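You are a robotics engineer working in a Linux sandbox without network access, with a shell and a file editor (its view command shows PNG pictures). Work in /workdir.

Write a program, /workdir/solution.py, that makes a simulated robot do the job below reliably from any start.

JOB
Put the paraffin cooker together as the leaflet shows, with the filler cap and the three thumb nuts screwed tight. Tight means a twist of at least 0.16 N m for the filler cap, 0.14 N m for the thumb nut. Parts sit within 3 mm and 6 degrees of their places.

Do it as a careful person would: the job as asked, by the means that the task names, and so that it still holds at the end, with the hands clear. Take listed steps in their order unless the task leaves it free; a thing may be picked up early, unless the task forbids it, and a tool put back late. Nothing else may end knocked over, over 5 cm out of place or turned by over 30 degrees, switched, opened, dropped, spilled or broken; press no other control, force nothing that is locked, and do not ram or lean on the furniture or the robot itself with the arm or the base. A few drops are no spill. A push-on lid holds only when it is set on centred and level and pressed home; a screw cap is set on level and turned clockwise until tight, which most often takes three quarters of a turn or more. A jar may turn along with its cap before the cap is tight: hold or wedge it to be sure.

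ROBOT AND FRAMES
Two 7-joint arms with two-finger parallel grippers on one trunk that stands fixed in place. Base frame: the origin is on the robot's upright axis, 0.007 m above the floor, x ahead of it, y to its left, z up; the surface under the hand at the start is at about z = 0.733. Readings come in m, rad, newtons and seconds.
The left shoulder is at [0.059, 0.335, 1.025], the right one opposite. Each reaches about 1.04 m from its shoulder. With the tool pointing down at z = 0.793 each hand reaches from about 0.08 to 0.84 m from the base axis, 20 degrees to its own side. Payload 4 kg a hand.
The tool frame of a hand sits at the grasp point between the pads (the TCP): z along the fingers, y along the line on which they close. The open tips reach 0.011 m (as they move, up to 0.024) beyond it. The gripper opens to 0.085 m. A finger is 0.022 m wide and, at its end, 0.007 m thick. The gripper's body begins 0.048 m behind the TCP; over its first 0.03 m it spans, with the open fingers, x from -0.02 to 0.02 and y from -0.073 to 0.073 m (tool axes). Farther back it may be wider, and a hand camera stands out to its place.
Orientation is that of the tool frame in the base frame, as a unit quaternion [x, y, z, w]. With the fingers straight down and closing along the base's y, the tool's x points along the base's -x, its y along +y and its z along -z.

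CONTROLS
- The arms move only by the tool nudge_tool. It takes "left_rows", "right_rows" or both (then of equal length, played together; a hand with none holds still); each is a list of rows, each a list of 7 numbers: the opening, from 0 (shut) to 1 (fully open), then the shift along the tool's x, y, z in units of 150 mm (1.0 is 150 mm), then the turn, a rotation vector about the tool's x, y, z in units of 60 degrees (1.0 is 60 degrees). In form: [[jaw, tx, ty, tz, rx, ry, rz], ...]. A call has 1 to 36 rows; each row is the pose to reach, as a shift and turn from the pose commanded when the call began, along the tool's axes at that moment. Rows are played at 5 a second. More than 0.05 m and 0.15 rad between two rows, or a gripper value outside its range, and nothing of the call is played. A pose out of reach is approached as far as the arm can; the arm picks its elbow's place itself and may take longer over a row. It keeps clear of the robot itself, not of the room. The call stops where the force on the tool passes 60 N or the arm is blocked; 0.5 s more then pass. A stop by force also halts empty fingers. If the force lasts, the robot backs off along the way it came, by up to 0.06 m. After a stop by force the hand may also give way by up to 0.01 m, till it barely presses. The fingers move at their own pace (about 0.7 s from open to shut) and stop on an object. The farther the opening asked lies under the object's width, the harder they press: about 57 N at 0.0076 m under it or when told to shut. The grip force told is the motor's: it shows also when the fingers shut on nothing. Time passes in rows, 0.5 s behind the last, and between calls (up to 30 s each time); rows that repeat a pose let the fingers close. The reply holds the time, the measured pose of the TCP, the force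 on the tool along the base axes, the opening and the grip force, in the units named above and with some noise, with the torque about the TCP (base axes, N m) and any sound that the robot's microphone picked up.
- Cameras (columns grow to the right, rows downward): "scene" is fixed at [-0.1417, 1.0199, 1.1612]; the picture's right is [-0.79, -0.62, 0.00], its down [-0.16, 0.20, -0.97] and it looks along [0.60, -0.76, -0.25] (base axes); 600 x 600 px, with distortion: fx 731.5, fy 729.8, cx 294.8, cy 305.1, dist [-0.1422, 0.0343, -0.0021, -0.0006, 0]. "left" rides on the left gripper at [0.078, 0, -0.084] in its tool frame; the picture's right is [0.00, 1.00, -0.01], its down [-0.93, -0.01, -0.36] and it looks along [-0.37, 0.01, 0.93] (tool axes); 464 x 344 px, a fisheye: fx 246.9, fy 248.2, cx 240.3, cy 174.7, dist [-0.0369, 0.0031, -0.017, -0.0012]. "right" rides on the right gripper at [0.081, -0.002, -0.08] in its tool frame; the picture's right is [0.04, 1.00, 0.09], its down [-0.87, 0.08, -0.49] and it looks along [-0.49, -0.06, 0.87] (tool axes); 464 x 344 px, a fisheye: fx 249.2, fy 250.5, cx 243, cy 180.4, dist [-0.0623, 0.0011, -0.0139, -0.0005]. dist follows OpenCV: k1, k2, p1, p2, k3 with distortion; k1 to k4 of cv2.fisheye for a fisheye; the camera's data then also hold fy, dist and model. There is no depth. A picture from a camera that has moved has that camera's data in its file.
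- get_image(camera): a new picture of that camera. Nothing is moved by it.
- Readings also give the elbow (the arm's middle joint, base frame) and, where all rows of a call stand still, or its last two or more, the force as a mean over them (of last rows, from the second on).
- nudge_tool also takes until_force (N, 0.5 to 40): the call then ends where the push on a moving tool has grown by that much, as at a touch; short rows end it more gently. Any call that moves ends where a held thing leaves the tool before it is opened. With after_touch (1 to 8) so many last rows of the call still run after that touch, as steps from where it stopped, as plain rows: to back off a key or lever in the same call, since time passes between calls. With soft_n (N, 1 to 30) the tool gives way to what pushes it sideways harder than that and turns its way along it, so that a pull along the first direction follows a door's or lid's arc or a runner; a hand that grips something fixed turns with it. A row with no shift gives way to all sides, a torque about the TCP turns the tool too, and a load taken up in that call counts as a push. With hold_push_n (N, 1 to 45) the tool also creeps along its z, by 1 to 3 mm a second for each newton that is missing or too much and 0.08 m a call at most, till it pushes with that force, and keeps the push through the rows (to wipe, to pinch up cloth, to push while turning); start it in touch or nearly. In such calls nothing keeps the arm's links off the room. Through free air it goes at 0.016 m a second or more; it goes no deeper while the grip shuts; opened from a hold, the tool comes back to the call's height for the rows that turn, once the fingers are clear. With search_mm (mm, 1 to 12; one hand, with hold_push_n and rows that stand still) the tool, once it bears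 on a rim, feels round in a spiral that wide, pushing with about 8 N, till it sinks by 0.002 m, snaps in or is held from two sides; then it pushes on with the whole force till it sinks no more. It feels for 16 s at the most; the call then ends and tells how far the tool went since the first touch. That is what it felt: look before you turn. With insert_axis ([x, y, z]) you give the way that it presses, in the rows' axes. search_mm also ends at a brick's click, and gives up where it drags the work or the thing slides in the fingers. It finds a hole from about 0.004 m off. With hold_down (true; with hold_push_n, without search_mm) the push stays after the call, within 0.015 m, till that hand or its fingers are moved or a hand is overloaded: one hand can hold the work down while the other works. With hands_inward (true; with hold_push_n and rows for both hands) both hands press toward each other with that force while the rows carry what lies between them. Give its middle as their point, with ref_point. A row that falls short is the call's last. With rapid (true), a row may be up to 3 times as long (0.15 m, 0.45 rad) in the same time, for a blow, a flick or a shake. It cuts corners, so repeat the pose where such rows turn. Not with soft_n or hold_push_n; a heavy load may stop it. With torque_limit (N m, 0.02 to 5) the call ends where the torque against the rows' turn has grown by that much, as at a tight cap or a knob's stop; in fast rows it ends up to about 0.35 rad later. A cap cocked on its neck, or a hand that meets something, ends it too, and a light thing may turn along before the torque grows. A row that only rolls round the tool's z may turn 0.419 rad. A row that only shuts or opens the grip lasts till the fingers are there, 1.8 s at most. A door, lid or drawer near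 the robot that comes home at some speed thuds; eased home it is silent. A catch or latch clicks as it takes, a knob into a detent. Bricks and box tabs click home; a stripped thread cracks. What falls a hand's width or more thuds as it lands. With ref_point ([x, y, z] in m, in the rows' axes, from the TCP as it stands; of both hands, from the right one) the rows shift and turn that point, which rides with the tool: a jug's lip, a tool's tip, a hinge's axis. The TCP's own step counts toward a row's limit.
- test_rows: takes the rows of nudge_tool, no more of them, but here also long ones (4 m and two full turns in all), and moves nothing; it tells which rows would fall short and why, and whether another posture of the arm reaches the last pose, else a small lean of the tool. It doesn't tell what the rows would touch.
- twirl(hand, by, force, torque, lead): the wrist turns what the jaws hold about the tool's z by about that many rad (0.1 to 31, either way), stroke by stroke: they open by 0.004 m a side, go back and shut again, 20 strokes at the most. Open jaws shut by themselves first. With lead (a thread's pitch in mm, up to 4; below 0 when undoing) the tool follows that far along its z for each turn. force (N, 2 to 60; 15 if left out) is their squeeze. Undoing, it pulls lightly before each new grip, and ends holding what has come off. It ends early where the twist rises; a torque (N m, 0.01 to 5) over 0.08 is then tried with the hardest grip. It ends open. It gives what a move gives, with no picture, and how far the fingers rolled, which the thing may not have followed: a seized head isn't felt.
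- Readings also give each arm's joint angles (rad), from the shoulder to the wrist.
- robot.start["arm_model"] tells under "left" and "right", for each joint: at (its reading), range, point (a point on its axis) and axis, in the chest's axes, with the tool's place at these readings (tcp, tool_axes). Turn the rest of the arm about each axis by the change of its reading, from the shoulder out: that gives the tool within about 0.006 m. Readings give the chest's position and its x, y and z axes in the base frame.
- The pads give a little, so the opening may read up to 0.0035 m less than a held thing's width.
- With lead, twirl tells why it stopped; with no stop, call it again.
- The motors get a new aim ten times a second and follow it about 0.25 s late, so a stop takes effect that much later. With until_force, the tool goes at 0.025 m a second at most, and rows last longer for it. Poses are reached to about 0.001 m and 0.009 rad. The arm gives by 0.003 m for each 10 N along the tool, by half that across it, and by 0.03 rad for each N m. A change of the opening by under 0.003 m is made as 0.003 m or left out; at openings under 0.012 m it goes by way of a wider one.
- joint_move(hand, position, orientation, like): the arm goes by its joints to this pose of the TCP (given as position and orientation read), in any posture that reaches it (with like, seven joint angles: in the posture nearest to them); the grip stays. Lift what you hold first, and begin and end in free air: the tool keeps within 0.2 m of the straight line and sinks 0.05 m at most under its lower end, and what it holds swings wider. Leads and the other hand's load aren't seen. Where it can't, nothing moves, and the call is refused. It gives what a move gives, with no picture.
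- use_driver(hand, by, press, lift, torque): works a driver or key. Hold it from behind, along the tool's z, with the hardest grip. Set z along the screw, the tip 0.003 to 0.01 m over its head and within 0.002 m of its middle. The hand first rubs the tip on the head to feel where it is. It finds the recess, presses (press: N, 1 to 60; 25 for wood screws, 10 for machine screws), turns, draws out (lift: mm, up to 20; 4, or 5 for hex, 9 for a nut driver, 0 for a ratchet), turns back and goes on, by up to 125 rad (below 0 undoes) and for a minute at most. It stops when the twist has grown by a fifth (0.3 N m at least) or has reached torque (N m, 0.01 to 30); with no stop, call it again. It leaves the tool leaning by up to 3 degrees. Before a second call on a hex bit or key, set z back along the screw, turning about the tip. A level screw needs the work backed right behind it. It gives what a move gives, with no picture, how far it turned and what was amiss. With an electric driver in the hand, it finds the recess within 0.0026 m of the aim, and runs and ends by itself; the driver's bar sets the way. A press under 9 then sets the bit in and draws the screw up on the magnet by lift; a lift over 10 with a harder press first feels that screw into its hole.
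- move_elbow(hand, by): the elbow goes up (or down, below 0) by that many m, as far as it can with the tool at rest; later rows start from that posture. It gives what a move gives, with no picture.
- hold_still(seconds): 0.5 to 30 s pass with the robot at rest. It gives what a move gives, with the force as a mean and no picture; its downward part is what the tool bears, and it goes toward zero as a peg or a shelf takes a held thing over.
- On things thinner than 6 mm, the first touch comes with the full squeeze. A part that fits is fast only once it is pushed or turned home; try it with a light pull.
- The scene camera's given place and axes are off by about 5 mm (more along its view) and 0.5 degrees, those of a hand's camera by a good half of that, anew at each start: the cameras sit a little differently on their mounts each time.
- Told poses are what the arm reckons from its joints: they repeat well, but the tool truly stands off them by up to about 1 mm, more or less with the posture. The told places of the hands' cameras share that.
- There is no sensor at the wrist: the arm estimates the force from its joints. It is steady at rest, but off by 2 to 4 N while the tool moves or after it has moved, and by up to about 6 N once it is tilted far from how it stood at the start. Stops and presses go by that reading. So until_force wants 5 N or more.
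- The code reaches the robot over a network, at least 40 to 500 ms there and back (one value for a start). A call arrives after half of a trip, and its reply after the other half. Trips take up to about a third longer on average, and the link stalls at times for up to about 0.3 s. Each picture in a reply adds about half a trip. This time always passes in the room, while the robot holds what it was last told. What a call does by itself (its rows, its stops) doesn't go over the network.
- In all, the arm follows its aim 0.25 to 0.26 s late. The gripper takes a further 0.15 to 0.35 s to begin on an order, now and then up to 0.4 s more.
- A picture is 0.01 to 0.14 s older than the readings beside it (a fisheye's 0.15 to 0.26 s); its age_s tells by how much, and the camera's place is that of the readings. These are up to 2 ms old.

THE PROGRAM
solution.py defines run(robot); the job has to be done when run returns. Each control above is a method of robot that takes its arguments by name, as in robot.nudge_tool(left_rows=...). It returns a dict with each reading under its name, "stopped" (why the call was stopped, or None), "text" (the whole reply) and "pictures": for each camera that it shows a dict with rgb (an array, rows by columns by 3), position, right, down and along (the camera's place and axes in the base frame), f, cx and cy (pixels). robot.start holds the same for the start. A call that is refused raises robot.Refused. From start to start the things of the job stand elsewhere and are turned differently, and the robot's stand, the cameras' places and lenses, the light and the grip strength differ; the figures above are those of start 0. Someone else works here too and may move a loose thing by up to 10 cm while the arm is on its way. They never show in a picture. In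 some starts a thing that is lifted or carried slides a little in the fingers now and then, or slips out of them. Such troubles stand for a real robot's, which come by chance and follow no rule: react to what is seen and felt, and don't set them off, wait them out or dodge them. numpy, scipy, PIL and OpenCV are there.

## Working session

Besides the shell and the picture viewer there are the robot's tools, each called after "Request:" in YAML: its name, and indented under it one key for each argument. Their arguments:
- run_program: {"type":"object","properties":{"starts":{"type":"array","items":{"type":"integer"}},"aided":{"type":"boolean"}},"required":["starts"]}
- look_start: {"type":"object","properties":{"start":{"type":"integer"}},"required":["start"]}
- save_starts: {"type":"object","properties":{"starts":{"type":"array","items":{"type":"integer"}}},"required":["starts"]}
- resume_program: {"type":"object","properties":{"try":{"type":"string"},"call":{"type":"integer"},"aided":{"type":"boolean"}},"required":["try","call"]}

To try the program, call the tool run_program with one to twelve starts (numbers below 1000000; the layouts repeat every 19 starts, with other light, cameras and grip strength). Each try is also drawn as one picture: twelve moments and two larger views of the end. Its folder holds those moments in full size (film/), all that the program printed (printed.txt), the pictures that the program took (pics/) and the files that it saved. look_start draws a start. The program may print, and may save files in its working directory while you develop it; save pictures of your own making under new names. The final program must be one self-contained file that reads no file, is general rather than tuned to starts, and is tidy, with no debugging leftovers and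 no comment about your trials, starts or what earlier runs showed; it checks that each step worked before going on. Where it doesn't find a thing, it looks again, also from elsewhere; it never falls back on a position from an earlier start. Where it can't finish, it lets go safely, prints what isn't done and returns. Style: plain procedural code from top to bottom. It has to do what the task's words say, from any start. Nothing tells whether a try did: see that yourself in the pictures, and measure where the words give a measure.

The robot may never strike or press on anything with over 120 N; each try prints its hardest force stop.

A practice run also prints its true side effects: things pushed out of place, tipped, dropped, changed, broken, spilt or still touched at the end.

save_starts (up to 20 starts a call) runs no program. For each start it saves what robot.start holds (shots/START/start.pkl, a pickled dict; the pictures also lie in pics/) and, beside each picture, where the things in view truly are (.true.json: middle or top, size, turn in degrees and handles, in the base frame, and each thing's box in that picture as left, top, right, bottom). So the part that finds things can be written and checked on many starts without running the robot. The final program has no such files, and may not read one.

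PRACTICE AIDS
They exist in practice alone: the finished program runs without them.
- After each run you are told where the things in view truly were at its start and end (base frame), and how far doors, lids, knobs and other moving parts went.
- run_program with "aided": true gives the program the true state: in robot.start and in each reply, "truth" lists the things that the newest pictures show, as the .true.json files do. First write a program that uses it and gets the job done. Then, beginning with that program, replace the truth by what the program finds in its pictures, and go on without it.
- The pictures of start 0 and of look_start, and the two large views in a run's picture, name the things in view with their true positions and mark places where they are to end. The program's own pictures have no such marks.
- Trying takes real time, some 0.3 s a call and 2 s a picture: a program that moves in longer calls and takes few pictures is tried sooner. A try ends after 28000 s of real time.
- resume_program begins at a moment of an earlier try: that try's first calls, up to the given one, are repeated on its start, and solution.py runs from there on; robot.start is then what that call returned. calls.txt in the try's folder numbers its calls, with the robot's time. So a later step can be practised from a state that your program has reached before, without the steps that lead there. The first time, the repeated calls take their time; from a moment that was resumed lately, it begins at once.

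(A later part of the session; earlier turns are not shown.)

```bash
cd /workdir/dev; ls; wc -l src/*.py; cat src/a_motion.py
```

```text
P1.pkl
TR.pkl
base0.py
cal19.pkl
cal21.pkl
cal22.pkl
cal23.pkl
cal24.pkl
cal25.pkl
cal26.pkl
cal27.pkl
cal28.pkl
cal34.pkl
cal36.pkl
cal37.pkl
cam.py
d1.py
dv.py
g1.py
g2.py
g3.py
geo.py
logger.py
mk.py
mont.py
src
state.py
t.py
t2.py
x1.py
x2.py
x3.py
x4.py
x5.py
x6.py
  155 src/a_motion.py
  200 src/b_vision.py
  164 src/c_shapes.py
  170 src/d_plan.py
  107 src/e_find.py
  796 total
"""Puts the paraffin cooker together: cap, wicks, sleeves, chimney, spreader, spacers, stand, nuts."""
from types import SimpleNamespace

import cv2
import numpy as np
from scipy.spatial.transform import Rotation

HANDS = ("left", "right")
SIDE = {"left": 1.0, "right": -1.0}
OTHER = {"left": "right", "right": "left"}
UP = np.array([0.0, 0.0, 1.0])
FINGERS_DOWN = np.diag([1.0, -1.0, -1.0])
FULL_OPENING = 0.085
UPPER_ARM, FOREARM, WRIST_TO_TCP = 0.421, 0.314, 0.31
WRIST_REACH, WRIST_BEND, WRIST_ROLL = (0.27, 0.715), (0.3, 1.95), 2.4


class Trouble(Exception):
    """A step did not go as it should."""


# ---------------------------------------------------------------- geometry

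def norm(v):
    return float(np.linalg.norm(v))


def wrap(angle):
    return (angle + np.pi) % (2 * np.pi) - np.pi


def heading(angle):
    return np.array([np.cos(angle), np.sin(angle), 0.0])


def bearing(v):
    return float(np.arctan2(v[1], v[0]))


def turn(vector):
    return Rotation.from_rotvec(vector).as_matrix()


def frame(position=(0, 0, 0), rotation=np.eye(3)):
    pose = np.eye(4)
    pose[:3, :3], pose[:3, 3] = rotation, position
    return pose


def inverse(pose):
    return frame(-pose[:3, :3].T @ pose[:3, 3], pose[:3, :3].T)


def apply(pose, points):
    return np.asarray(points) @ pose[:3, :3].T + pose[:3, 3]


def shifted(pose, by):
    return frame(pose[:3, 3] + by, pose[:3, :3])


def attitude(yaw, lean=0.0):
    """Tool axes with the camera on the side of yaw and the fingers leaning out that way."""
    return turn(yaw * UP) @ turn([0, -lean, 0]) @ FINGERS_DOWN


# ---------------------------------------------------------------- moving

def measured(job, hand):
    return frame(job.reply[hand + "_position"],
                 Rotation.from_quat(job.reply[hand + "_orientation"]).as_matrix())


def outward(job, hand, point):
    return bearing(point - job.shoulder[hand])


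def strain(job, hand, pose):
    """How hard a pose is for the arm: about 0 if easy, infinite if out of its reach."""
    span = apply(pose, [0, 0, -WRIST_TO_TCP]) - job.shoulder[hand]
    length = norm(span)
    if not WRIST_REACH[0] < length < WRIST_REACH[1]:
        return np.inf
    slope = np.arcsin(span[2] / length) - np.arccos(
        (length ** 2 + FOREARM ** 2 - UPPER_ARM ** 2) / (2 * length * FOREARM))
    bend = np.arccos(pose[:3, 2] @ (np.cos(slope) * heading(bearing(span)) + np.sin(slope) * UP))
    roll = abs(angles(job, hand, pose)[2] - outward(job, hand, pose[:3, 3]))
    if not WRIST_BEND[0] < bend < WRIST_BEND[1] or roll > WRIST_ROLL:
        return np.inf
    return 0.1 * roll ** 2 + 20 * max(length - 0.67, 0) + max(bend - 1.7, 0.7 - bend, 0)


def angles(job, hand, pose):
    """The tool's swing off the vertical and its yaw, on the branch that the wrist can roll through."""
    axis = np.cross(-UP, pose[:3, 2])
    swing = axis / (norm(axis) + 1e-12) * np.arctan2(norm(axis), -pose[2, 2])
    yaw = bearing(turn(-swing) @ pose[:3, 0])
    middle = outward(job, hand, pose[:3, 3])
    return np.array([swing[0], swing[1], middle + wrap(yaw - middle)])


def line(job, hand, start, goal, step=0.04, twist=0.13):
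    a, b = angles(job, hand, start), angles(job, hand, goal)
    shift = goal[:3, 3] - start[:3, 3]
    count = int(max(norm(shift) / step, (norm((b - a)[:2]) + abs((b - a)[2])) / twist)) + 1
    poses = []
    for t in np.arange(1, count + 1) / count:
        x, y, yaw = a + (b - a) * t
        poses.append(frame(start[:3, 3] + shift * t, turn([x, y, 0]) @ attitude(yaw)))
    return poses


def play(job, hand, poses, **options):
    """Sends poses as rows, counted from where the tool stands. Tells whether all were played."""
    for first in range(0, len(poses), 36):
        back = inverse(measured(job, hand))
        rows = []
        for pose in poses[first:first + 36]:
            step = back @ pose
            twist = Rotation.from_matrix(step[:3, :3]).as_rotvec()
            rows.append([min(job.jaw[hand] / FULL_OPENING, 1), *step[:3, 3] / 0.15, *twist / (np.pi / 3)])
        job.reply = job.robot.nudge_tool(**{hand + "_rows": np.round(rows, 6).tolist()}, **options)
        if job.reply["stopped"] or "out of reach" in job.reply["text"]:
            return False
    return True


def move(job, hand, goal, step=0.04, rest=0, **options):
    return play(job, hand, line(job, hand, measured(job, hand), goal, step) + [goal] * rest, **options)


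def set_jaw(job, hand, opening):
    job.jaw[hand] = opening
    play(job, hand, [measured(job, hand)] * 2)
    return job.reply[hand + "_opening"]


def park_pose(hand):
    return frame([0.30, 0.62 * SIDE[hand], 1.08], attitude(0.85 * SIDE[hand]))


def unwind(job, hand):
    """Parks the arm with its elbow up and its wrist in the middle of its range."""
    pose = park_pose(hand)
    job.reply = job.robot.joint_move(
        hand=hand, position=pose[:3, 3].tolist(), like=[-0.85, 0.2, 0.0, 1.6, 0.0, 1.4, 0.0],
        orientation=Rotation.from_matrix(pose[:3, :3]).as_quat().tolist())


def new_job(robot):
    job = SimpleNamespace(robot=robot, reply=robot.start)
    chest = np.array(robot.start["chest position"])
    job.shoulder = {h: chest + robot.start["arm_model"][h]["point"][1] for h in HANDS}
    job.jaw = {h: robot.start[h + "_opening"] for h in HANDS}
    return job
```

```bash
cd /workdir/dev; cat src/b_vision.py src/c_shapes.py
```

```text
# ---------------------------------------------------------------- pictures

def make_view(hand, picture, read, opening):
    axes = np.array([picture["right"], picture["down"], picture["along"]]).T
    return SimpleNamespace(
        hand=hand, read=read, opening=opening, clear=None,
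        told=frame(picture["position"], Rotation.from_matrix(axes).as_matrix()),
        focal=np.array([picture["f"], picture["fy"]]), dist=np.array(picture["dist"]),
        centre=np.array([picture["cx"], picture["cy"]]),
        image=cv2.GaussianBlur(np.float32(picture["rgb"]), (0, 0), 0.6))


def snapshot(job, hand):
    picture = job.robot.get_image(camera=hand)["pictures"][hand]
    return make_view(hand, picture, measured(job, hand), job.reply[hand + "_opening"])


def camera(job, view):
    return view.told @ job.fix[view.hand]


def tool_at(job, view):
    return view.told @ inverse(job.mount[view.hand])


def pixels(view, points):
    """Fisheye projection of points that are given in the camera's axes."""
    radius = np.hypot(points[..., 0], points[..., 1]) + 1e-12
    angle = np.minimum(np.arctan2(radius, points[..., 2]), 1.25)
    square, k = angle * angle, view.dist
    bent = angle * (1 + square * (k[0] + square * (k[1] + square * (k[2] + square * k[3]))))
    return points[..., :2] * (bent / radius)[..., None] * view.focal + view.centre


def project(job, view, points):
    return pixels(view, apply(inverse(camera(job, view)), points))


def sample(image, places, how=cv2.INTER_LINEAR):
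    flat = np.float32(places).reshape(len(places), -1, 2)
    return cv2.remap(image, flat, None, how).reshape(places.shape[:-1] + image.shape[2:])


def corners(low, high):
    return np.array(np.meshgrid(*zip(low, high))).reshape(3, -1).T


def clear_mask(job, view):
    """The pixels that show the room, not the fingers or the rim of the lens."""
    if view.clear is None:
        rows, columns = view.image.shape[:2]
        mask = np.zeros((rows, columns), np.uint8)
        cv2.circle(mask, np.int32(view.centre).tolist(), int(0.93 * view.focal[0]), 1, -1)
        mask[:3], mask[-3:], mask[:, :3], mask[:, -3:] = 0, 0, 0, 0
        for low, high in finger_boxes(view.opening):
            box = corners(low, high)
            box = (box[:, None] + box[None]).reshape(-1, 3) / 2
            outline = cv2.convexHull(np.int32(project(job, view, apply(tool_at(job, view), box)).round()))
            cv2.fillConvexPoly(mask, outline, 0)
            cv2.polylines(mask, [outline], True, 0, 5)
        view.clear = mask
    return view.clear


# ---------------------------------------------------------------- outlines

def hidden(points, eye, solids):
    """Which points the upright tubes (x, y, outer, inner, foot, top) hide from the eye."""
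    if not len(solids):
        return np.zeros(len(points), bool)
    x, y, outer, inner, foot, top = np.asarray(solids).T[:, None, :]
    ray = eye - points
    rise = np.where(np.abs(ray[:, 2:]) < 1e-6, 1e-6, ray[:, 2:])
    ends = (foot + 2e-4 - points[:, 2:]) / rise, (top - 2e-4 - points[:, 2:]) / rise
    first, last = np.maximum(np.minimum(*ends), 0), np.minimum(np.maximum(*ends), 1)
    dx, dy = points[:, :1] - x, points[:, 1:2] - y
    a = ray[:, :1] ** 2 + ray[:, 1:2] ** 2 + 1e-12
    b, c = dx * ray[:, :1] + dy * ray[:, 1:2], dx * dx + dy * dy
    near, at_first, at_last = (a * t * t + 2 * b * t + c
                               for t in (np.clip(-b / a, first, last), first, last))
    through = (near < (outer - 2e-4) ** 2) & (np.maximum(at_first, at_last) > (inner + 2e-4) ** 2)
    return (through & (last > first)).any(axis=1)


def outline(shape, eye, focal):
    """Points and tangents of the shape's edges that the eye sees, in the shape's own axes."""
    points, tangents = [], []
    segments = list(shape.lines)
    for x, y, radius, foot, top in shape.walls:
        away = eye[:2] - (x, y)
        if norm(away) > 1.05 * radius:
            for side in (-1, 1):
                rim = (x, y, 0) + radius * heading(bearing(away) + side * np.arccos(radius / norm(away)))
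                segments.append((rim + foot * UP, rim + top * UP))
    for start, end in segments:
        a, b = start - eye, end - eye
        count = min(int(norm(a / norm(a) - b / norm(b)) * focal / 2.5), 40)
        if count:
            points.append(start + np.outer((np.arange(count) + 0.5) / count, end - start))
            tangents.append(np.tile((end - start) / norm(end - start), (count, 1)))
    for x, y, radius, z in shape.rings:
        count = int(np.clip(2.5 * radius * focal / norm(eye - (x, y, z)), 10, 160))
        around = np.arange(count) * 2 * np.pi / count
        cos, sin = np.cos(around), np.sin(around)
        points.append(np.stack([x + radius * cos, y + radius * sin, z + 0 * cos], 1))
        tangents.append(np.stack([-sin, cos, 0 * cos], 1))
    points, tangents = np.concatenate(points), np.concatenate(tangents)
    seen = ~hidden(points, eye, shape.solids)
    return points[seen], tangents[seen]


def match_edges(job, view, shape, placed, span, blockers=(), masked=True):
    """Seeks the picture's edges within span pixels of the shape's, placed in the camera's axes.

    Gives the outline points, their normals and matches in the picture, and how sharp each is.
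    """
    points, tangents = outline(shape, np.linalg.inv(placed)[:3, 3], view.focal[0])
    places = pixels(view, apply(placed, points))
    keep = ((places > 2) & (places < np.array(view.image.shape[1::-1]) - 3)).all(axis=1)
    if masked and keep.any():
        keep &= sample(clear_mask(job, view), places, cv2.INTER_NEAREST) > 0
        eye = camera(job, view)
        keep &= ~hidden(apply(eye @ placed, points), eye[:3, 3], blockers)
    if keep.sum() < 4:
        return None
    points, places = points[keep], places[keep]
    along = pixels(view, apply(placed, points + 1e-4 * tangents[keep])) - places
    along /= np.linalg.norm(along, axis=1, keepdims=True) + 1e-12
    normals = along[:, ::-1] * (1, -1)
    steps = np.arange(-np.ceil(span) - 1, np.ceil(span) + 1.1, 0.5)
    grid = (places[:, None, None] + steps[None, :, None, None] * normals[:, None, None]
            + np.array([-0.7, 0.7])[None, None, :, None] * along[:, None, None])
    colours = sample(view.image, grid, cv2.INTER_CUBIC)
    profile = colours.mean(axis=2)
    across = ((profile[:, 2:] - profile[:, :-2]) ** 2).sum(axis=2)
    lengthwise = ((colours[:, 1:-1, 0] - colours[:, 1:-1, 1]) ** 2).sum(axis=2) / 2
    energy = np.sqrt(across)
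    before, here, after = energy[:, :-2], energy[:, 1:-1], energy[:, 2:]
    offsets = steps[2:-2] + 0.25 * (after - before) / np.maximum(2 * here - before - after, 1e-6)
    floor = (3.0 + 0.035 * profile[:, 2:-2].mean(axis=2)) ** 2
    sharp = np.maximum(across - 3 * lengthwise, 0)[:, 1:-1] / (across[:, 1:-1] + floor)
    sharp *= (here >= before) & (here > after)
    offsets = np.where(sharp > 0, offsets, 0)
    best = (sharp * here ** 0.25 * np.exp(-(offsets / span) ** 2 * 2)).argmax(axis=1)
    each = np.arange(len(best))
    return SimpleNamespace(points=points, normals=normals, offsets=offsets[each, best],
                           places=places, sharp=sharp[each, best], share=keep.mean())


def support(matches):
    """The share of the outline that lies on an edge in the pictures."""
    hits = [m.sharp * np.exp(-(m.offsets / 1.1) ** 2) for m in matches if m]
    return float(np.concatenate(hits).sum() / (sum(map(len, hits)) + 5)) if hits else 0.0


def fit(job, sights, place, spread, spans, blockers=()):
    """Adjusts parameters, from zero and within about spread, till outlines lie on edges.

    sights are pairs of view and shape; place(parameters, view, shape) puts the shape in the
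    camera's axes. Gives the parameters and the last matches.
    """
    spread = np.asarray(spread, float)
    values = np.zeros(len(spread))
    for span in (*spans, None):
        matches = [match_edges(job, view, shape, place(values, view, shape), span or 2.0, blockers,
                               shape.name != "pads") for view, shape in sights]
        if span is None or not any(matches):
            return values, matches
        slopes = []
        for (view, shape), m in zip(sights, matches):
            if m:
                moved = [apply(place(values + step, view, shape), m.points)
                         for step in np.diag(spread) * 1e-3]
                slopes.append(((pixels(view, np.array(moved)) - m.places) * m.normals).sum(2).T * 1e3)
        slopes = np.concatenate(slopes)
        offsets = np.concatenate([m.offsets for m in matches if m])
        sharp = np.concatenate([m.sharp for m in matches if m])
        step = np.zeros(len(spread))
        for width in (1.0, 0.6, 0.4, 0.4):
            weights = sharp ** 2 / (1 + ((offsets - slopes @ step) / (width * span)) ** 2) ** 2
            weighted = slopes.T * weights
            step = np.linalg.solve(weighted @ slopes + np.eye(len(spread)),
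                                   weighted @ offsets - values / spread)
        values = values + step * spread


def nudged(pose, values):
    """The pose shifted by the first three values and turned about its origin by the others."""
    return frame(pose[:3, 3] + values[:3], turn(values[3:6]) @ pose[:3, :3])


def locate(job, views, shape, guess, spread, spans, blockers=()):
    """The shape's pose near a guess, and the matches that bear it out."""
    backs = {id(view): inverse(camera(job, view)) for view in views}
    values, matches = fit(job, [(view, shape) for view in views],
                          lambda v, view, _: backs[id(view)] @ nudged(guess, v),
                          np.maximum(spread, 1e-6), spans, blockers)
    return nudged(guess, values), matches


# ---------------------------------------------------------------- shapes

def tip_reach(opening):
    """How far the finger tips stand beyond the TCP."""
    return np.sqrt(0.05715 ** 2 - (opening / 2 - 0.0049) ** 2) - 0.0325


def finger_boxes(opening):
    """Boxes (low and high corner, in tool axes) around the fingers and their links."""
    half, tip = opening / 2, tip_reach(opening)
    one_side = [((-0.011, half, tip - 0.038), (0.011, half + 0.0075, tip)),
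                ((-0.008, half + 0.0075, tip - 0.038), (0.008, half + 0.015, tip - 0.002)),
                ((-0.018, half + 0.001, tip - 0.054), (0.018, half + 0.018, tip - 0.038)),
                ((-0.014, half + 0.018, tip - 0.066), (0.014, half + 0.034, tip - 0.043)),
                ((-0.0195, 0.6 * half, -0.08), (0.0195, 0.063 + 0.25 * half, tip - 0.058))]
    boxes = [((-0.0375, -0.0375, -0.11), (0.0375, 0.0375, -0.075))]
    for (x0, y0, z0), (x1, y1, z1) in one_side:
        boxes += [((x0, y0, z0), (x1, y1, z1)), ((x0, -y1, z0), (x1, -y0, z1))]
    return np.array(boxes)


WRIST_BOXES = np.array([((0.062, -0.022, -0.120), (0.110, 0.022, -0.073)),
                        ((0.030, -0.012, -0.135), (0.075, 0.012, -0.095)),
                        ((-0.068, -0.025, -0.130), (-0.030, 0.025, -0.072)),
                        ((-0.046, -0.046, -0.310), (0.046, 0.046, -0.100)),
                        ((-0.015, -0.064, -0.098), (0.015, 0.064, -0.080)),
                        ((0.030, -0.050, -0.175), (0.092, 0.050, -0.130))])

# Each part as a stack of tubes: outer radius, inner radius, foot and top, in mm at nominal size.
PROFILES = {
    "cap": [(14.0, 0, 0, 15.3)],
    "wick": [(3.5, 0, 0, 17.6), (6.1, 0, 17.6, 31.1), (3.7, 0, 31.1, 39.6)],
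    "narrow sleeve": [(26.5, 24.0, 0, 81.5)],
    "wide sleeve": [(49.2, 46.55, 0, 81.5)],
    "chimney": [(61.3, 58.8, 0, 84.2)],
    "spreader": [(22.0, 0, 0, 7.6), (29.7, 0, 7.6, 9.2), (6.9, 0, 12.0, 24.6)],
    "spacer": [(7.1, 3.9, 0, 88.2)],
    "nut": [(7.0, 3.6, 0, 3.6), (11.3, 3.6, 3.6, 14.7)],
}
TANK_TOP, TUBE_TOP, ROD_TOP = 60.0, 80.0, 169.2
TUBE_CIRCLE, ROD_CIRCLE, NECK_CIRCLE = 37.4, 86.25, 85.15
STAND_THICKNESS = 7.4


def around(radius, degrees):
    return [tuple(radius * heading(np.radians(d))[:2]) for d in degrees]


TUBES = around(TUBE_CIRCLE, range(30, 360, 60))
RODS = around(ROD_CIRCLE, (60, 180, 300))


def make_shape(name, size, solids=(), rings=(), walls=(), lines=()):
    unit = size / 1000
    solids = np.reshape(solids, (-1, 6)) * unit
    return SimpleNamespace(name=name, solids=solids, skin=skin(solids),
                           rings=np.reshape(rings, (-1, 4)) * unit,
                           walls=np.reshape(walls, (-1, 5)) * unit,
                           lines=np.reshape(lines, (-1, 2, 3)) * unit)


def rims(solids):
    return [(x, y, radius, z) for x, y, outer, inner, foot, top in solids
            for radius in (outer, inner) if radius for z in (foot, top)]


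def tank_shape(size):
    solids = [(0, 0, 105.2, 0, 0, 53.7), (0, 0, 100.65, 0, 53.7, TANK_TOP),
              (0, 0, 57.2, 51.9, TANK_TOP, 67.9), (0, 0, 21.95, 0, TANK_TOP, 67.9),
              (NECK_CIRCLE, 0, 9.7, 0, TANK_TOP, 72.2)]
    solids += [(x, y, 6.9, 4.05, TANK_TOP, TUBE_TOP) for x, y in TUBES]
    rings = [(x, y, radius, top) for x, y, outer, inner, _, top in solids
             for radius in (outer, inner) if radius]
    rings += [(NECK_CIRCLE, 0, 8.1, 72.2)] + [(x, y, 1.8, ROD_TOP) for x, y in RODS]
    solids += [(x, y, 2.67, 0, TANK_TOP, ROD_TOP - 1) for x, y in RODS]
    walls = [(x, y, outer, foot, top) for x, y, outer, _, foot, top in solids[4:]]
    return make_shape("tank", size, solids, rings, walls)


def stand_shape(size):
    solids = [(0, 0, 76.3, 65.4, 0, STAND_THICKNESS)]
    solids += [(x, y, 10.9, 4.8, 0, STAND_THICKNESS) for x, y in RODS]
    rings, lines = rims(solids), []
    for angle in np.radians([0, 120, 240]):
        along, across = heading(angle), 2.6 * heading(angle + np.pi / 2)
        lines += [(46 * along + side + 27.5 * UP, 86 * along + side + 27.5 * UP)
                  for side in (across, -across)]
        solids += [(*(r * along)[:2], 2.6, 0, 7 + abs(r - 68) / 2, 27.4) for r in range(44, 90, 4)]
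    return make_shape("stand", size, solids, rings, lines=lines)


def make_shapes(size):
    shapes = {"tank": tank_shape(size), "stand": stand_shape(size)}
    for kind, profile in PROFILES.items():
        solids = [(0, 0, *tube) for tube in profile]
        walls = [(0, 0, outer, foot, top) for outer, _, foot, top in profile]
        shapes[kind] = make_shape(kind, size, solids, rims(solids), walls)
    return shapes


def pads_shape(opening):
    half, tip = 500 * opening, 1000 * tip_reach(opening)
    lines = []
    for y in (-half, half):
        out = np.sign(y)
        lines += [((9.45, y + out, tip - 1.4), (9.45, y + 6.5 * out, tip - 1.4)),
                  ((10.9, y, tip - 3), (10.9, y, tip - 35))]
        if opening > 0.04:
            lines += [((8.5, y, tip), (-8.5, y, tip)), ((-10.9, y, tip - 3), (-10.9, y, tip - 35))]
    return make_shape("pads", 1.0, lines=lines)


def placed_shape(shape, pose):
    """The shape after a shift and a turn about the vertical."""
    def carried(rows, heights):
        rows = rows.copy()
        rows[:, :2] = rows[:, :2] @ pose[:2, :2].T + pose[:2, 3]
        rows[:, -heights:] += pose[2, 3]
        return rows
    return SimpleNamespace(name=shape.name, solids=carried(shape.solids, 2), rings=carried(shape.rings, 1),
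                           walls=carried(shape.walls, 2), lines=apply(pose, shape.lines))


def joined(shapes):
    return SimpleNamespace(name=shapes[0].name, **{
        key: np.concatenate([getattr(shape, key) for shape in shapes])
        for key in ("solids", "rings", "walls", "lines")})


def cooker_shape(job):
    """The tank with all that has been put on it."""
    return joined([job.shapes["tank"]] + [placed_shape(job.shapes[part.kind], part.pose)
                                          for part in job.fitted])


def neck_shape(job):
    """The filler neck or its cap alone: all that tells the tank's three sides apart."""
    shape = cooker_shape(job)
    shape.rings, shape.walls = (rows[np.hypot(rows[:, 0] - NECK_CIRCLE * job.size / 1000, rows[:, 1]) < 0.005]
                                for rows in (shape.rings, shape.walls))
    shape.lines = shape.lines[:0]
    return shape


def height(shape):
    return shape.solids[:, 5].max()


def girth(shape):
    return (np.hypot(*shape.solids[:, :2].T) + shape.solids[:, 2]).max()


def skin(solids):
    """Points spread over the sides and tops of tubes."""
    points = [np.zeros((0, 3))]
    for x, y, outer, inner, foot, top in solids:
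        circles = [(outer, z) for z in np.linspace(foot, top, int((top - foot) / 0.012) + 2)]
        circles += [(radius, top) for radius in np.arange(inner, outer, 0.012)]
        for radius, z in circles:
            turns = np.linspace(0, 2 * np.pi, int(radius * 800) + 4, endpoint=False)
            points.append(np.stack([x + radius * np.cos(turns), y + radius * np.sin(turns), z + 0 * turns], 1))
    return np.concatenate(points)
```

```bash
cd /workdir/dev; cat src/d_plan.py src/e_find.py
```

```text
# ---------------------------------------------------------------- planning

# Where each part is pinched, in mm: off its axis along the tool's x and y, tip height and width.
GRIPS = {"cap": (0, 0, 3.0, 28.0), "wick": (0, 0, 20.0, 12.2), "narrow sleeve": (0, 0, 58.0, 53.0),
         "wide sleeve": (0, 47.3, 65.0, 3.0), "chimney": (0, 59.5, 74.0, 3.0),
         "spreader": (0, 0, 14.5, 13.8), "spacer": (0, 0, 68.0, 14.2),
         "stand": (-54.0, 0, 11.0, 5.3), "nut": (0, 0, 3.5, 22.6)}
PINCH_DEPTH = 0.007
PICK_GAP, RELEASE_GAP = 0.014, 0.007
LEANS = (0.0, 0.15, 0.3, 0.45, 0.6, 0.75)


def width(job, kind):
    return GRIPS[kind][3] * job.size / 1000


def spins(kind):
    return np.radians((60, 180, 300) if kind == "stand" else range(0, 360, 10))


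def spun(angle):
    return frame(rotation=turn(angle * UP))


def grip_pose(job, kind, lean, side=1):
    """The tool's pose in the part's axes."""
    x, y, tips, _ = np.array(GRIPS[kind]) * job.size / 1000
    pinch = (x, side * y, tips + PINCH_DEPTH * np.cos(lean) + 0.011 * abs(np.sin(lean)))
    return frame(pinch, attitude(0, lean)) @ frame([0, 0, PINCH_DEPTH - tip_reach(width(job, kind))])


def obstacles(job, but=None):
    """Points on all that stands on the table."""
    points = [apply(job.tank, job.shapes["tank"].skin), job.clutter]
    points += [apply(job.tank @ part.pose, job.shapes[part.kind].skin) for part in job.fitted if part is not but]
    points += [apply(part.pose, job.shapes[part.kind].skin) for part in job.loose if part is not but]
    return np.concatenate(points)


def hand_boxes(opening):
    return np.concatenate([finger_boxes(opening), WRIST_BOXES])


def clearance(points, pose, boxes, most=0.03):
    """The gap between points and boxes that are given in the axes of pose."""
    local = apply(inverse(pose), points)
    local = local[((local > boxes[:, 0].min(0) - most) & (local < boxes[:, 1].max(0) + most)).all(1)]
    beyond = np.maximum(np.maximum(boxes[:, 0] - local[:, None], local[:, None] - boxes[:, 1]), 0)
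    return float(np.sqrt((beyond ** 2).sum(2).min(initial=most ** 2)))


def lowest(pose, boxes):
    return pose[2, 3] + (boxes * pose[2, :3]).min(axis=1).sum(axis=1).min()


def costs(job, poses, opening, points, rise):
    """For each hand, how awkward it is to come down by rise to each of the poses."""
    boxes = hand_boxes(opening)
    result = np.array([[strain(job, hand, pose) + strain(job, hand, shifted(pose, rise * UP))
                        for pose in poses] for hand in HANDS])
    for i in np.flatnonzero(np.isfinite(result).any(axis=0)):
        gap = clearance(points, poses[i], boxes)
        free = gap > 0.0005 and lowest(poses[i], boxes) > job.tank[2, 3] - 0.001
        result[:, i] += 0.008 / gap if free else np.inf
    return result


def plan_transfer(job, part, goal, rise):
    """The hand, and the tool's poses at the part and at its goal, that leave the most room."""
    points, grasp = obstacles(job, part), width(job, part.kind)
    best, plan = np.inf, None
    for lean in LEANS:
        for side in (1, -1) if GRIPS[part.kind][1] else (1,):
            if 3 * abs(lean) > best:
                continue
            grips = [spun(spin) @ grip_pose(job, part.kind, lean, side) for spin in spins(part.kind)]
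            take = costs(job, part.pose @ grips, grasp + PICK_GAP, points, 0.11)
            give = costs(job, goal @ grips, grasp + RELEASE_GAP, points, rise)
            for i, hand in enumerate(HANDS):
                total = take[i].min() + give[i].min() + 3 * abs(lean) + max(-SIDE[hand] * part.pose[1, 3], 0)
                if total < best:
                    best, plan = total, (hand, grips[take[i].argmin()], grips[give[i].argmin()])
    return plan


def safe_height(job, hand, pose, points):
    """The least height of the tool, from that of the pose up, at which hand and load are in free air."""
    bodies = [(np.eye(4), hand_boxes(max(job.jaw[hand], job.reply[hand + "_opening"])))]
    if job.held[hand]:
        shape = job.shapes[job.held[hand].kind]
        bodies.append((job.held[hand].pose, np.array([[shape.skin.min(axis=0), shape.skin.max(axis=0)]])))
    while any(lowest(pose @ at, boxes) < job.tank[2, 3] + 0.055 or clearance(points, pose @ at, boxes) < 0.015
              for at, boxes in bodies):
        pose = shifted(pose, 0.008 * UP)
    return pose[2, 3]


def travel(job, hand, goal):
    """Goes to the goal, or as low over it as is safe, rising over what stands in the way."""
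    points, start = obstacles(job), measured(job, hand)
    way = [start] + line(job, hand, start, goal, step=0.03)
    heights = np.array([safe_height(job, hand, pose, points) for pose in way])
    heights = np.minimum(np.maximum.accumulate(heights), np.maximum.accumulate(heights[::-1])[::-1])
    poses = [start]
    for i, pose in enumerate(way):
        raised = shifted(pose, (heights[max(i - 1, 0):i + 2].max() - pose[2, 3]) * UP)
        poses += line(job, hand, poses[-1], raised, twist=0.135) + [raised] * (i in (0, len(way) - 1))
    return play(job, hand, poses[1:] + poses[-1:])


def hand_points(job, hand, pose):
    """Points on the hand and along the forearm."""
    points = np.concatenate([corners(*box) for box in (*WRIST_BOXES, ((-0.02, -0.04, -0.04), (0.02, 0.04, 0.02)))])
    points = apply(pose, np.concatenate([points, (points[::2] + points[1::2]) / 2]))
    wrist = apply(pose, [0, 0, -WRIST_TO_TCP])
    return np.concatenate([points, np.linspace(wrist, (wrist + job.shoulder[hand]) / 2 + 0.2 * UP, 6)])


def plan_stroke(job, hand, part):
    """The longest clockwise run of grips that the hand can turn a fitted part through."""
    points, best = obstacles(job, part), []
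    for lean in LEANS:
        first = outward(job, hand, (job.tank @ part.pose)[:3, 3]) - bearing((job.tank @ part.pose)[:3, 0])
        grips = [spun(first + spin) @ grip_pose(job, part.kind, lean) for spin in np.arange(2.3, -2.3, -0.1)]
        cost = costs(job, job.tank @ part.pose @ grips, width(job, part.kind) + PICK_GAP, points, 0.02)
        cost = cost[HANDS.index(hand)]
        for count in range(22, int(1.2 * len(best)) + 2, -1):
            sums = np.convolve(np.where(cost < 3.5, cost, 1e6), np.ones(count), "valid")
            if sums.min() < 1e6:
                best = grips[sums.argmin():][:count]
                break
    return best


def beside_tank(job, pose, share=1.0):
    """The pose drawn out from under what overhangs the tank."""
    return shifted(pose, share * (0.06 * heading(bearing((pose - job.tank)[:3, 3])) + 0.03 * UP) + 0.012 * UP)


def plan_hold(job, hand, sweep):
    """Where the hand can press on the tank, well away from the other hand's sweep, and its cost."""
    poses = [job.tank @ spun(angle) @ frame(job.size * np.array([0.09, 0, TANK_TOP / 1000]),
                                            attitude(np.pi + aslant, lean)) @ frame([0.011, 0, -tip_reach(0)])
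             for angle in np.radians(range(0, 360, 15)) for aslant in np.linspace(-1.6, 1.6, 9)
             for lean in (0.45, 0.65, 0.85)]
    points, boxes = obstacles(job), hand_boxes(0)
    other = np.concatenate([hand_points(job, OTHER[hand], pose) for pose in sweep])
    best = np.inf, None
    for pose in poses:
        cost = strain(job, hand, pose) + strain(job, hand, shifted(beside_tank(job, pose), 0.1 * UP))
        if cost < best[0]:
            apart = clearance(other, pose, boxes, 0.12)
            gap = min(clearance(points, beside_tank(job, pose, share), boxes) for share in (0, 0.5, 1))
            cost += 0.01 / gap + 0.15 / apart if gap > 0.004 and apart > 0.03 else np.inf
            if cost < best[0]:
                best = cost, pose
    return best


def plan_screwing(job, part):
    """The hand that turns, its grips, and the pose in which the other hand holds the tank."""
    plans = []
    for hand in HANDS:
        grips = plan_stroke(job, hand, part)
        if grips:
            cost, hold = plan_hold(job, OTHER[hand], job.tank @ part.pose @ (grips[::3] + grips[-1:]))
            plans.append((cost + 40 / len(grips), hand, grips, hold))
    return min(plans, key=lambda plan: plan[0])


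# ---------------------------------------------------------------- finding things

CELL, COARSE = 0.0015, 8
MAP_CORNER, MAP_BLOCKS = np.array([0.12, -0.84]), np.array([92, 140])


def top_view(job, view, z, low, high):
    """A picture laid onto the level z between two blocks of the map, and how squarely it sees each cell."""
    blocks = np.mgrid[low[0]:high[0], low[1]:high[1]].transpose(1, 2, 0)
    points = np.insert(MAP_CORNER + CELL * (COARSE * (blocks + 0.5) - 0.5), 2, z, axis=2)
    ray = camera(job, view)[:3, 3] - points
    worth = ray[..., 2:] ** 4 / np.linalg.norm(ray, axis=2, keepdims=True) ** 6
    fine = cv2.resize(np.float32(np.dstack([project(job, view, points), worth])), None, fx=COARSE, fy=COARSE)
    places = fine[..., :2].copy()
    return sample(view.image, places), fine[..., 2] * sample(clear_mask(job, view), places, cv2.INTER_NEAREST)


def edge_map(job, views, z):
    """The edges on which the views agree at the level z, as complex numbers of twice their direction."""
    edges, weights = np.zeros(MAP_BLOCKS * COARSE, np.complex64), np.full(MAP_BLOCKS * COARSE, 2.0, np.float32)
    for view in views:
        eye = camera(job, view)[:3, 3]
        low, high = (np.clip((eye[:2] + side * (eye[2] - z) - MAP_CORNER) // (CELL * COARSE), 0, MAP_BLOCKS)
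                     .astype(int) for side in (-0.9, 0.9))
        if (high > low).all():
            image, worth = top_view(job, view, z, low, high)
            dx, dy = (cv2.Sobel(image, -1, *order, scale=1 / 8) for order in ((0, 1), (1, 0)))
            xx, yy, xy, light = (cv2.transform(term, np.ones((1, 3))) for term in (dx * dx, dy * dy, dx * dy, image))
            window = tuple(slice(a, b) for a, b in zip(low * COARSE, high * COARSE))
            edges[window] += (xx - yy + 2j * xy) * (worth / (xx + yy + (3 + 0.012 * light) ** 2))
            weights[window] += worth
    return edges / weights


def likely_poses(job, views, shape, rests, count, maps):
    """The poses, among shifted copies of the resting poses, whose outline best suits the edge maps."""
    scores = []
    for rest in rests:
        points, tangents = outline(shape, apply(inverse(rest), rest[:3, 3] + 0.3 * UP), 700)
        points, tangents = apply(rest, points), tangents @ rest[:3, :3].T
        levels = np.round(points[:, 2] / 0.006).astype(int)
        cells = np.round(points[:, :2] / CELL).astype(int)
        half = np.abs(cells).max()
        score = np.zeros(MAP_BLOCKS * COARSE, np.float32)
        for level in np.unique(levels):
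            if level not in maps:
                maps[level] = edge_map(job, views, level * 0.006)
            kernel, own = np.zeros((2 * half + 1,) * 2, complex), levels == level
            np.add.at(kernel, tuple((cells[own] + half).T), -(tangents[own] @ (1, 1j, 0)) ** 2 / len(points))
            for half_of in (np.real, np.imag):
                score += cv2.filter2D(half_of(maps[level]).copy(), -1, half_of(kernel).copy())
        scores.append(score)
    best, which = np.max(scores, axis=0), np.argmax(scores, axis=0)
    peaks = np.argwhere((best == cv2.dilate(best, np.ones((13, 13)))) & (best > 0.04))
    peaks = peaks[np.argsort(-best[tuple(peaks.T)])[:count]]
    return [shifted(rests[which[tuple(peak)]], np.append(MAP_CORNER + CELL * peak, 0)) for peak in peaks]


def best_views(job, views, point, blockers=(), count=4):
    """The views that show a point from nearest by."""
    def shows(view):
        return (sample(clear_mask(job, view), project(job, view, point[None]), cv2.INTER_NEAREST)[0]
                and not hidden(point[None], camera(job, view)[:3, 3], blockers)[0])
    return sorted(filter(shows, views), key=lambda view: norm((view.told[:3, 3] - point) * (2, 2, 1)))[:count]


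def search_tank(job, views, levels):
    """The tank's pose, wherever the views show it, and how well they bear it out."""
    shape, found = cooker_shape(job), [(0.0, job.tank)]
    for guess in likely_poses(job, views, shape, [frame(z * UP) for z in levels], 2, {}):
        near = best_views(job, views, guess[:3, 3] + 0.1 * UP, count=2)
        tries = [locate(job, near, shape, guess @ spun(angle), (0.004, 0.004, 0.006, 0, 0, 0.06), (4, 3, 2))
                 for angle in np.radians(range(0, 120, 8))]
        pose = max(tries, key=lambda result: support(result[1]))[0]
        near = best_views(job, views, pose[:3, 3] + 0.1 * UP, count=5)
        pose, matches = locate(job, near, shape, pose, (0.003, 0.003, 0.005, 0, 0, 0.03), (3, 2))
        neck = neck_shape(job)
        turned = [pose @ spun(angle) for angle in np.radians((0, 120, 240))]
        found.append((support(matches), max(turned, key=lambda p: support(locate(
            job, near, neck, p, (0.001, 0.001, 0.001, 0, 0, 0), (2,))[1]))))
    return max(found, key=lambda result: result[0])


def calibrate(job, views):
    """Fits the tank's pose and size, and how the cameras truly sit, to views of the tank and the pads."""
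    number = {id(view): i for i, view in enumerate(views)}

    def fix(values, hand):
        return nudged(job.fix[hand], values[7 + 6 * HANDS.index(hand):])

    def place(values, view, shape):
        if shape.name == "pads":
            return inverse(job.mount[view.hand] @ fix(values, view.hand))
        tank = shifted(nudged(job.tank, values), values[19 + 3 * number[id(view)]:][:3])
        tank[:3, :3] *= 1 + values[6]
        return inverse(view.told @ fix(values, view.hand)) @ tank

    spread = ([0.005] * 3 + [1e-6, 1e-6, 0.03, 0.025] + ([0.003] * 3 + [0.006] * 3) * 2
              + [0.0002] * 3 * len(views))
    sights = [(view, shape) for view in views for shape in (job.shapes["tank"], pads_shape(view.opening))]
    values, matches = fit(job, sights, place, spread, (7, 6, 5, 4, 3, 2, 2, 1.5))
    job.tank, job.size = nudged(job.tank, values), job.size * (1 + values[6])
    job.fix = {hand: fix(values, hand) for hand in HANDS}
    job.shapes = make_shapes(job.size)
    return support(matches[::2])
```

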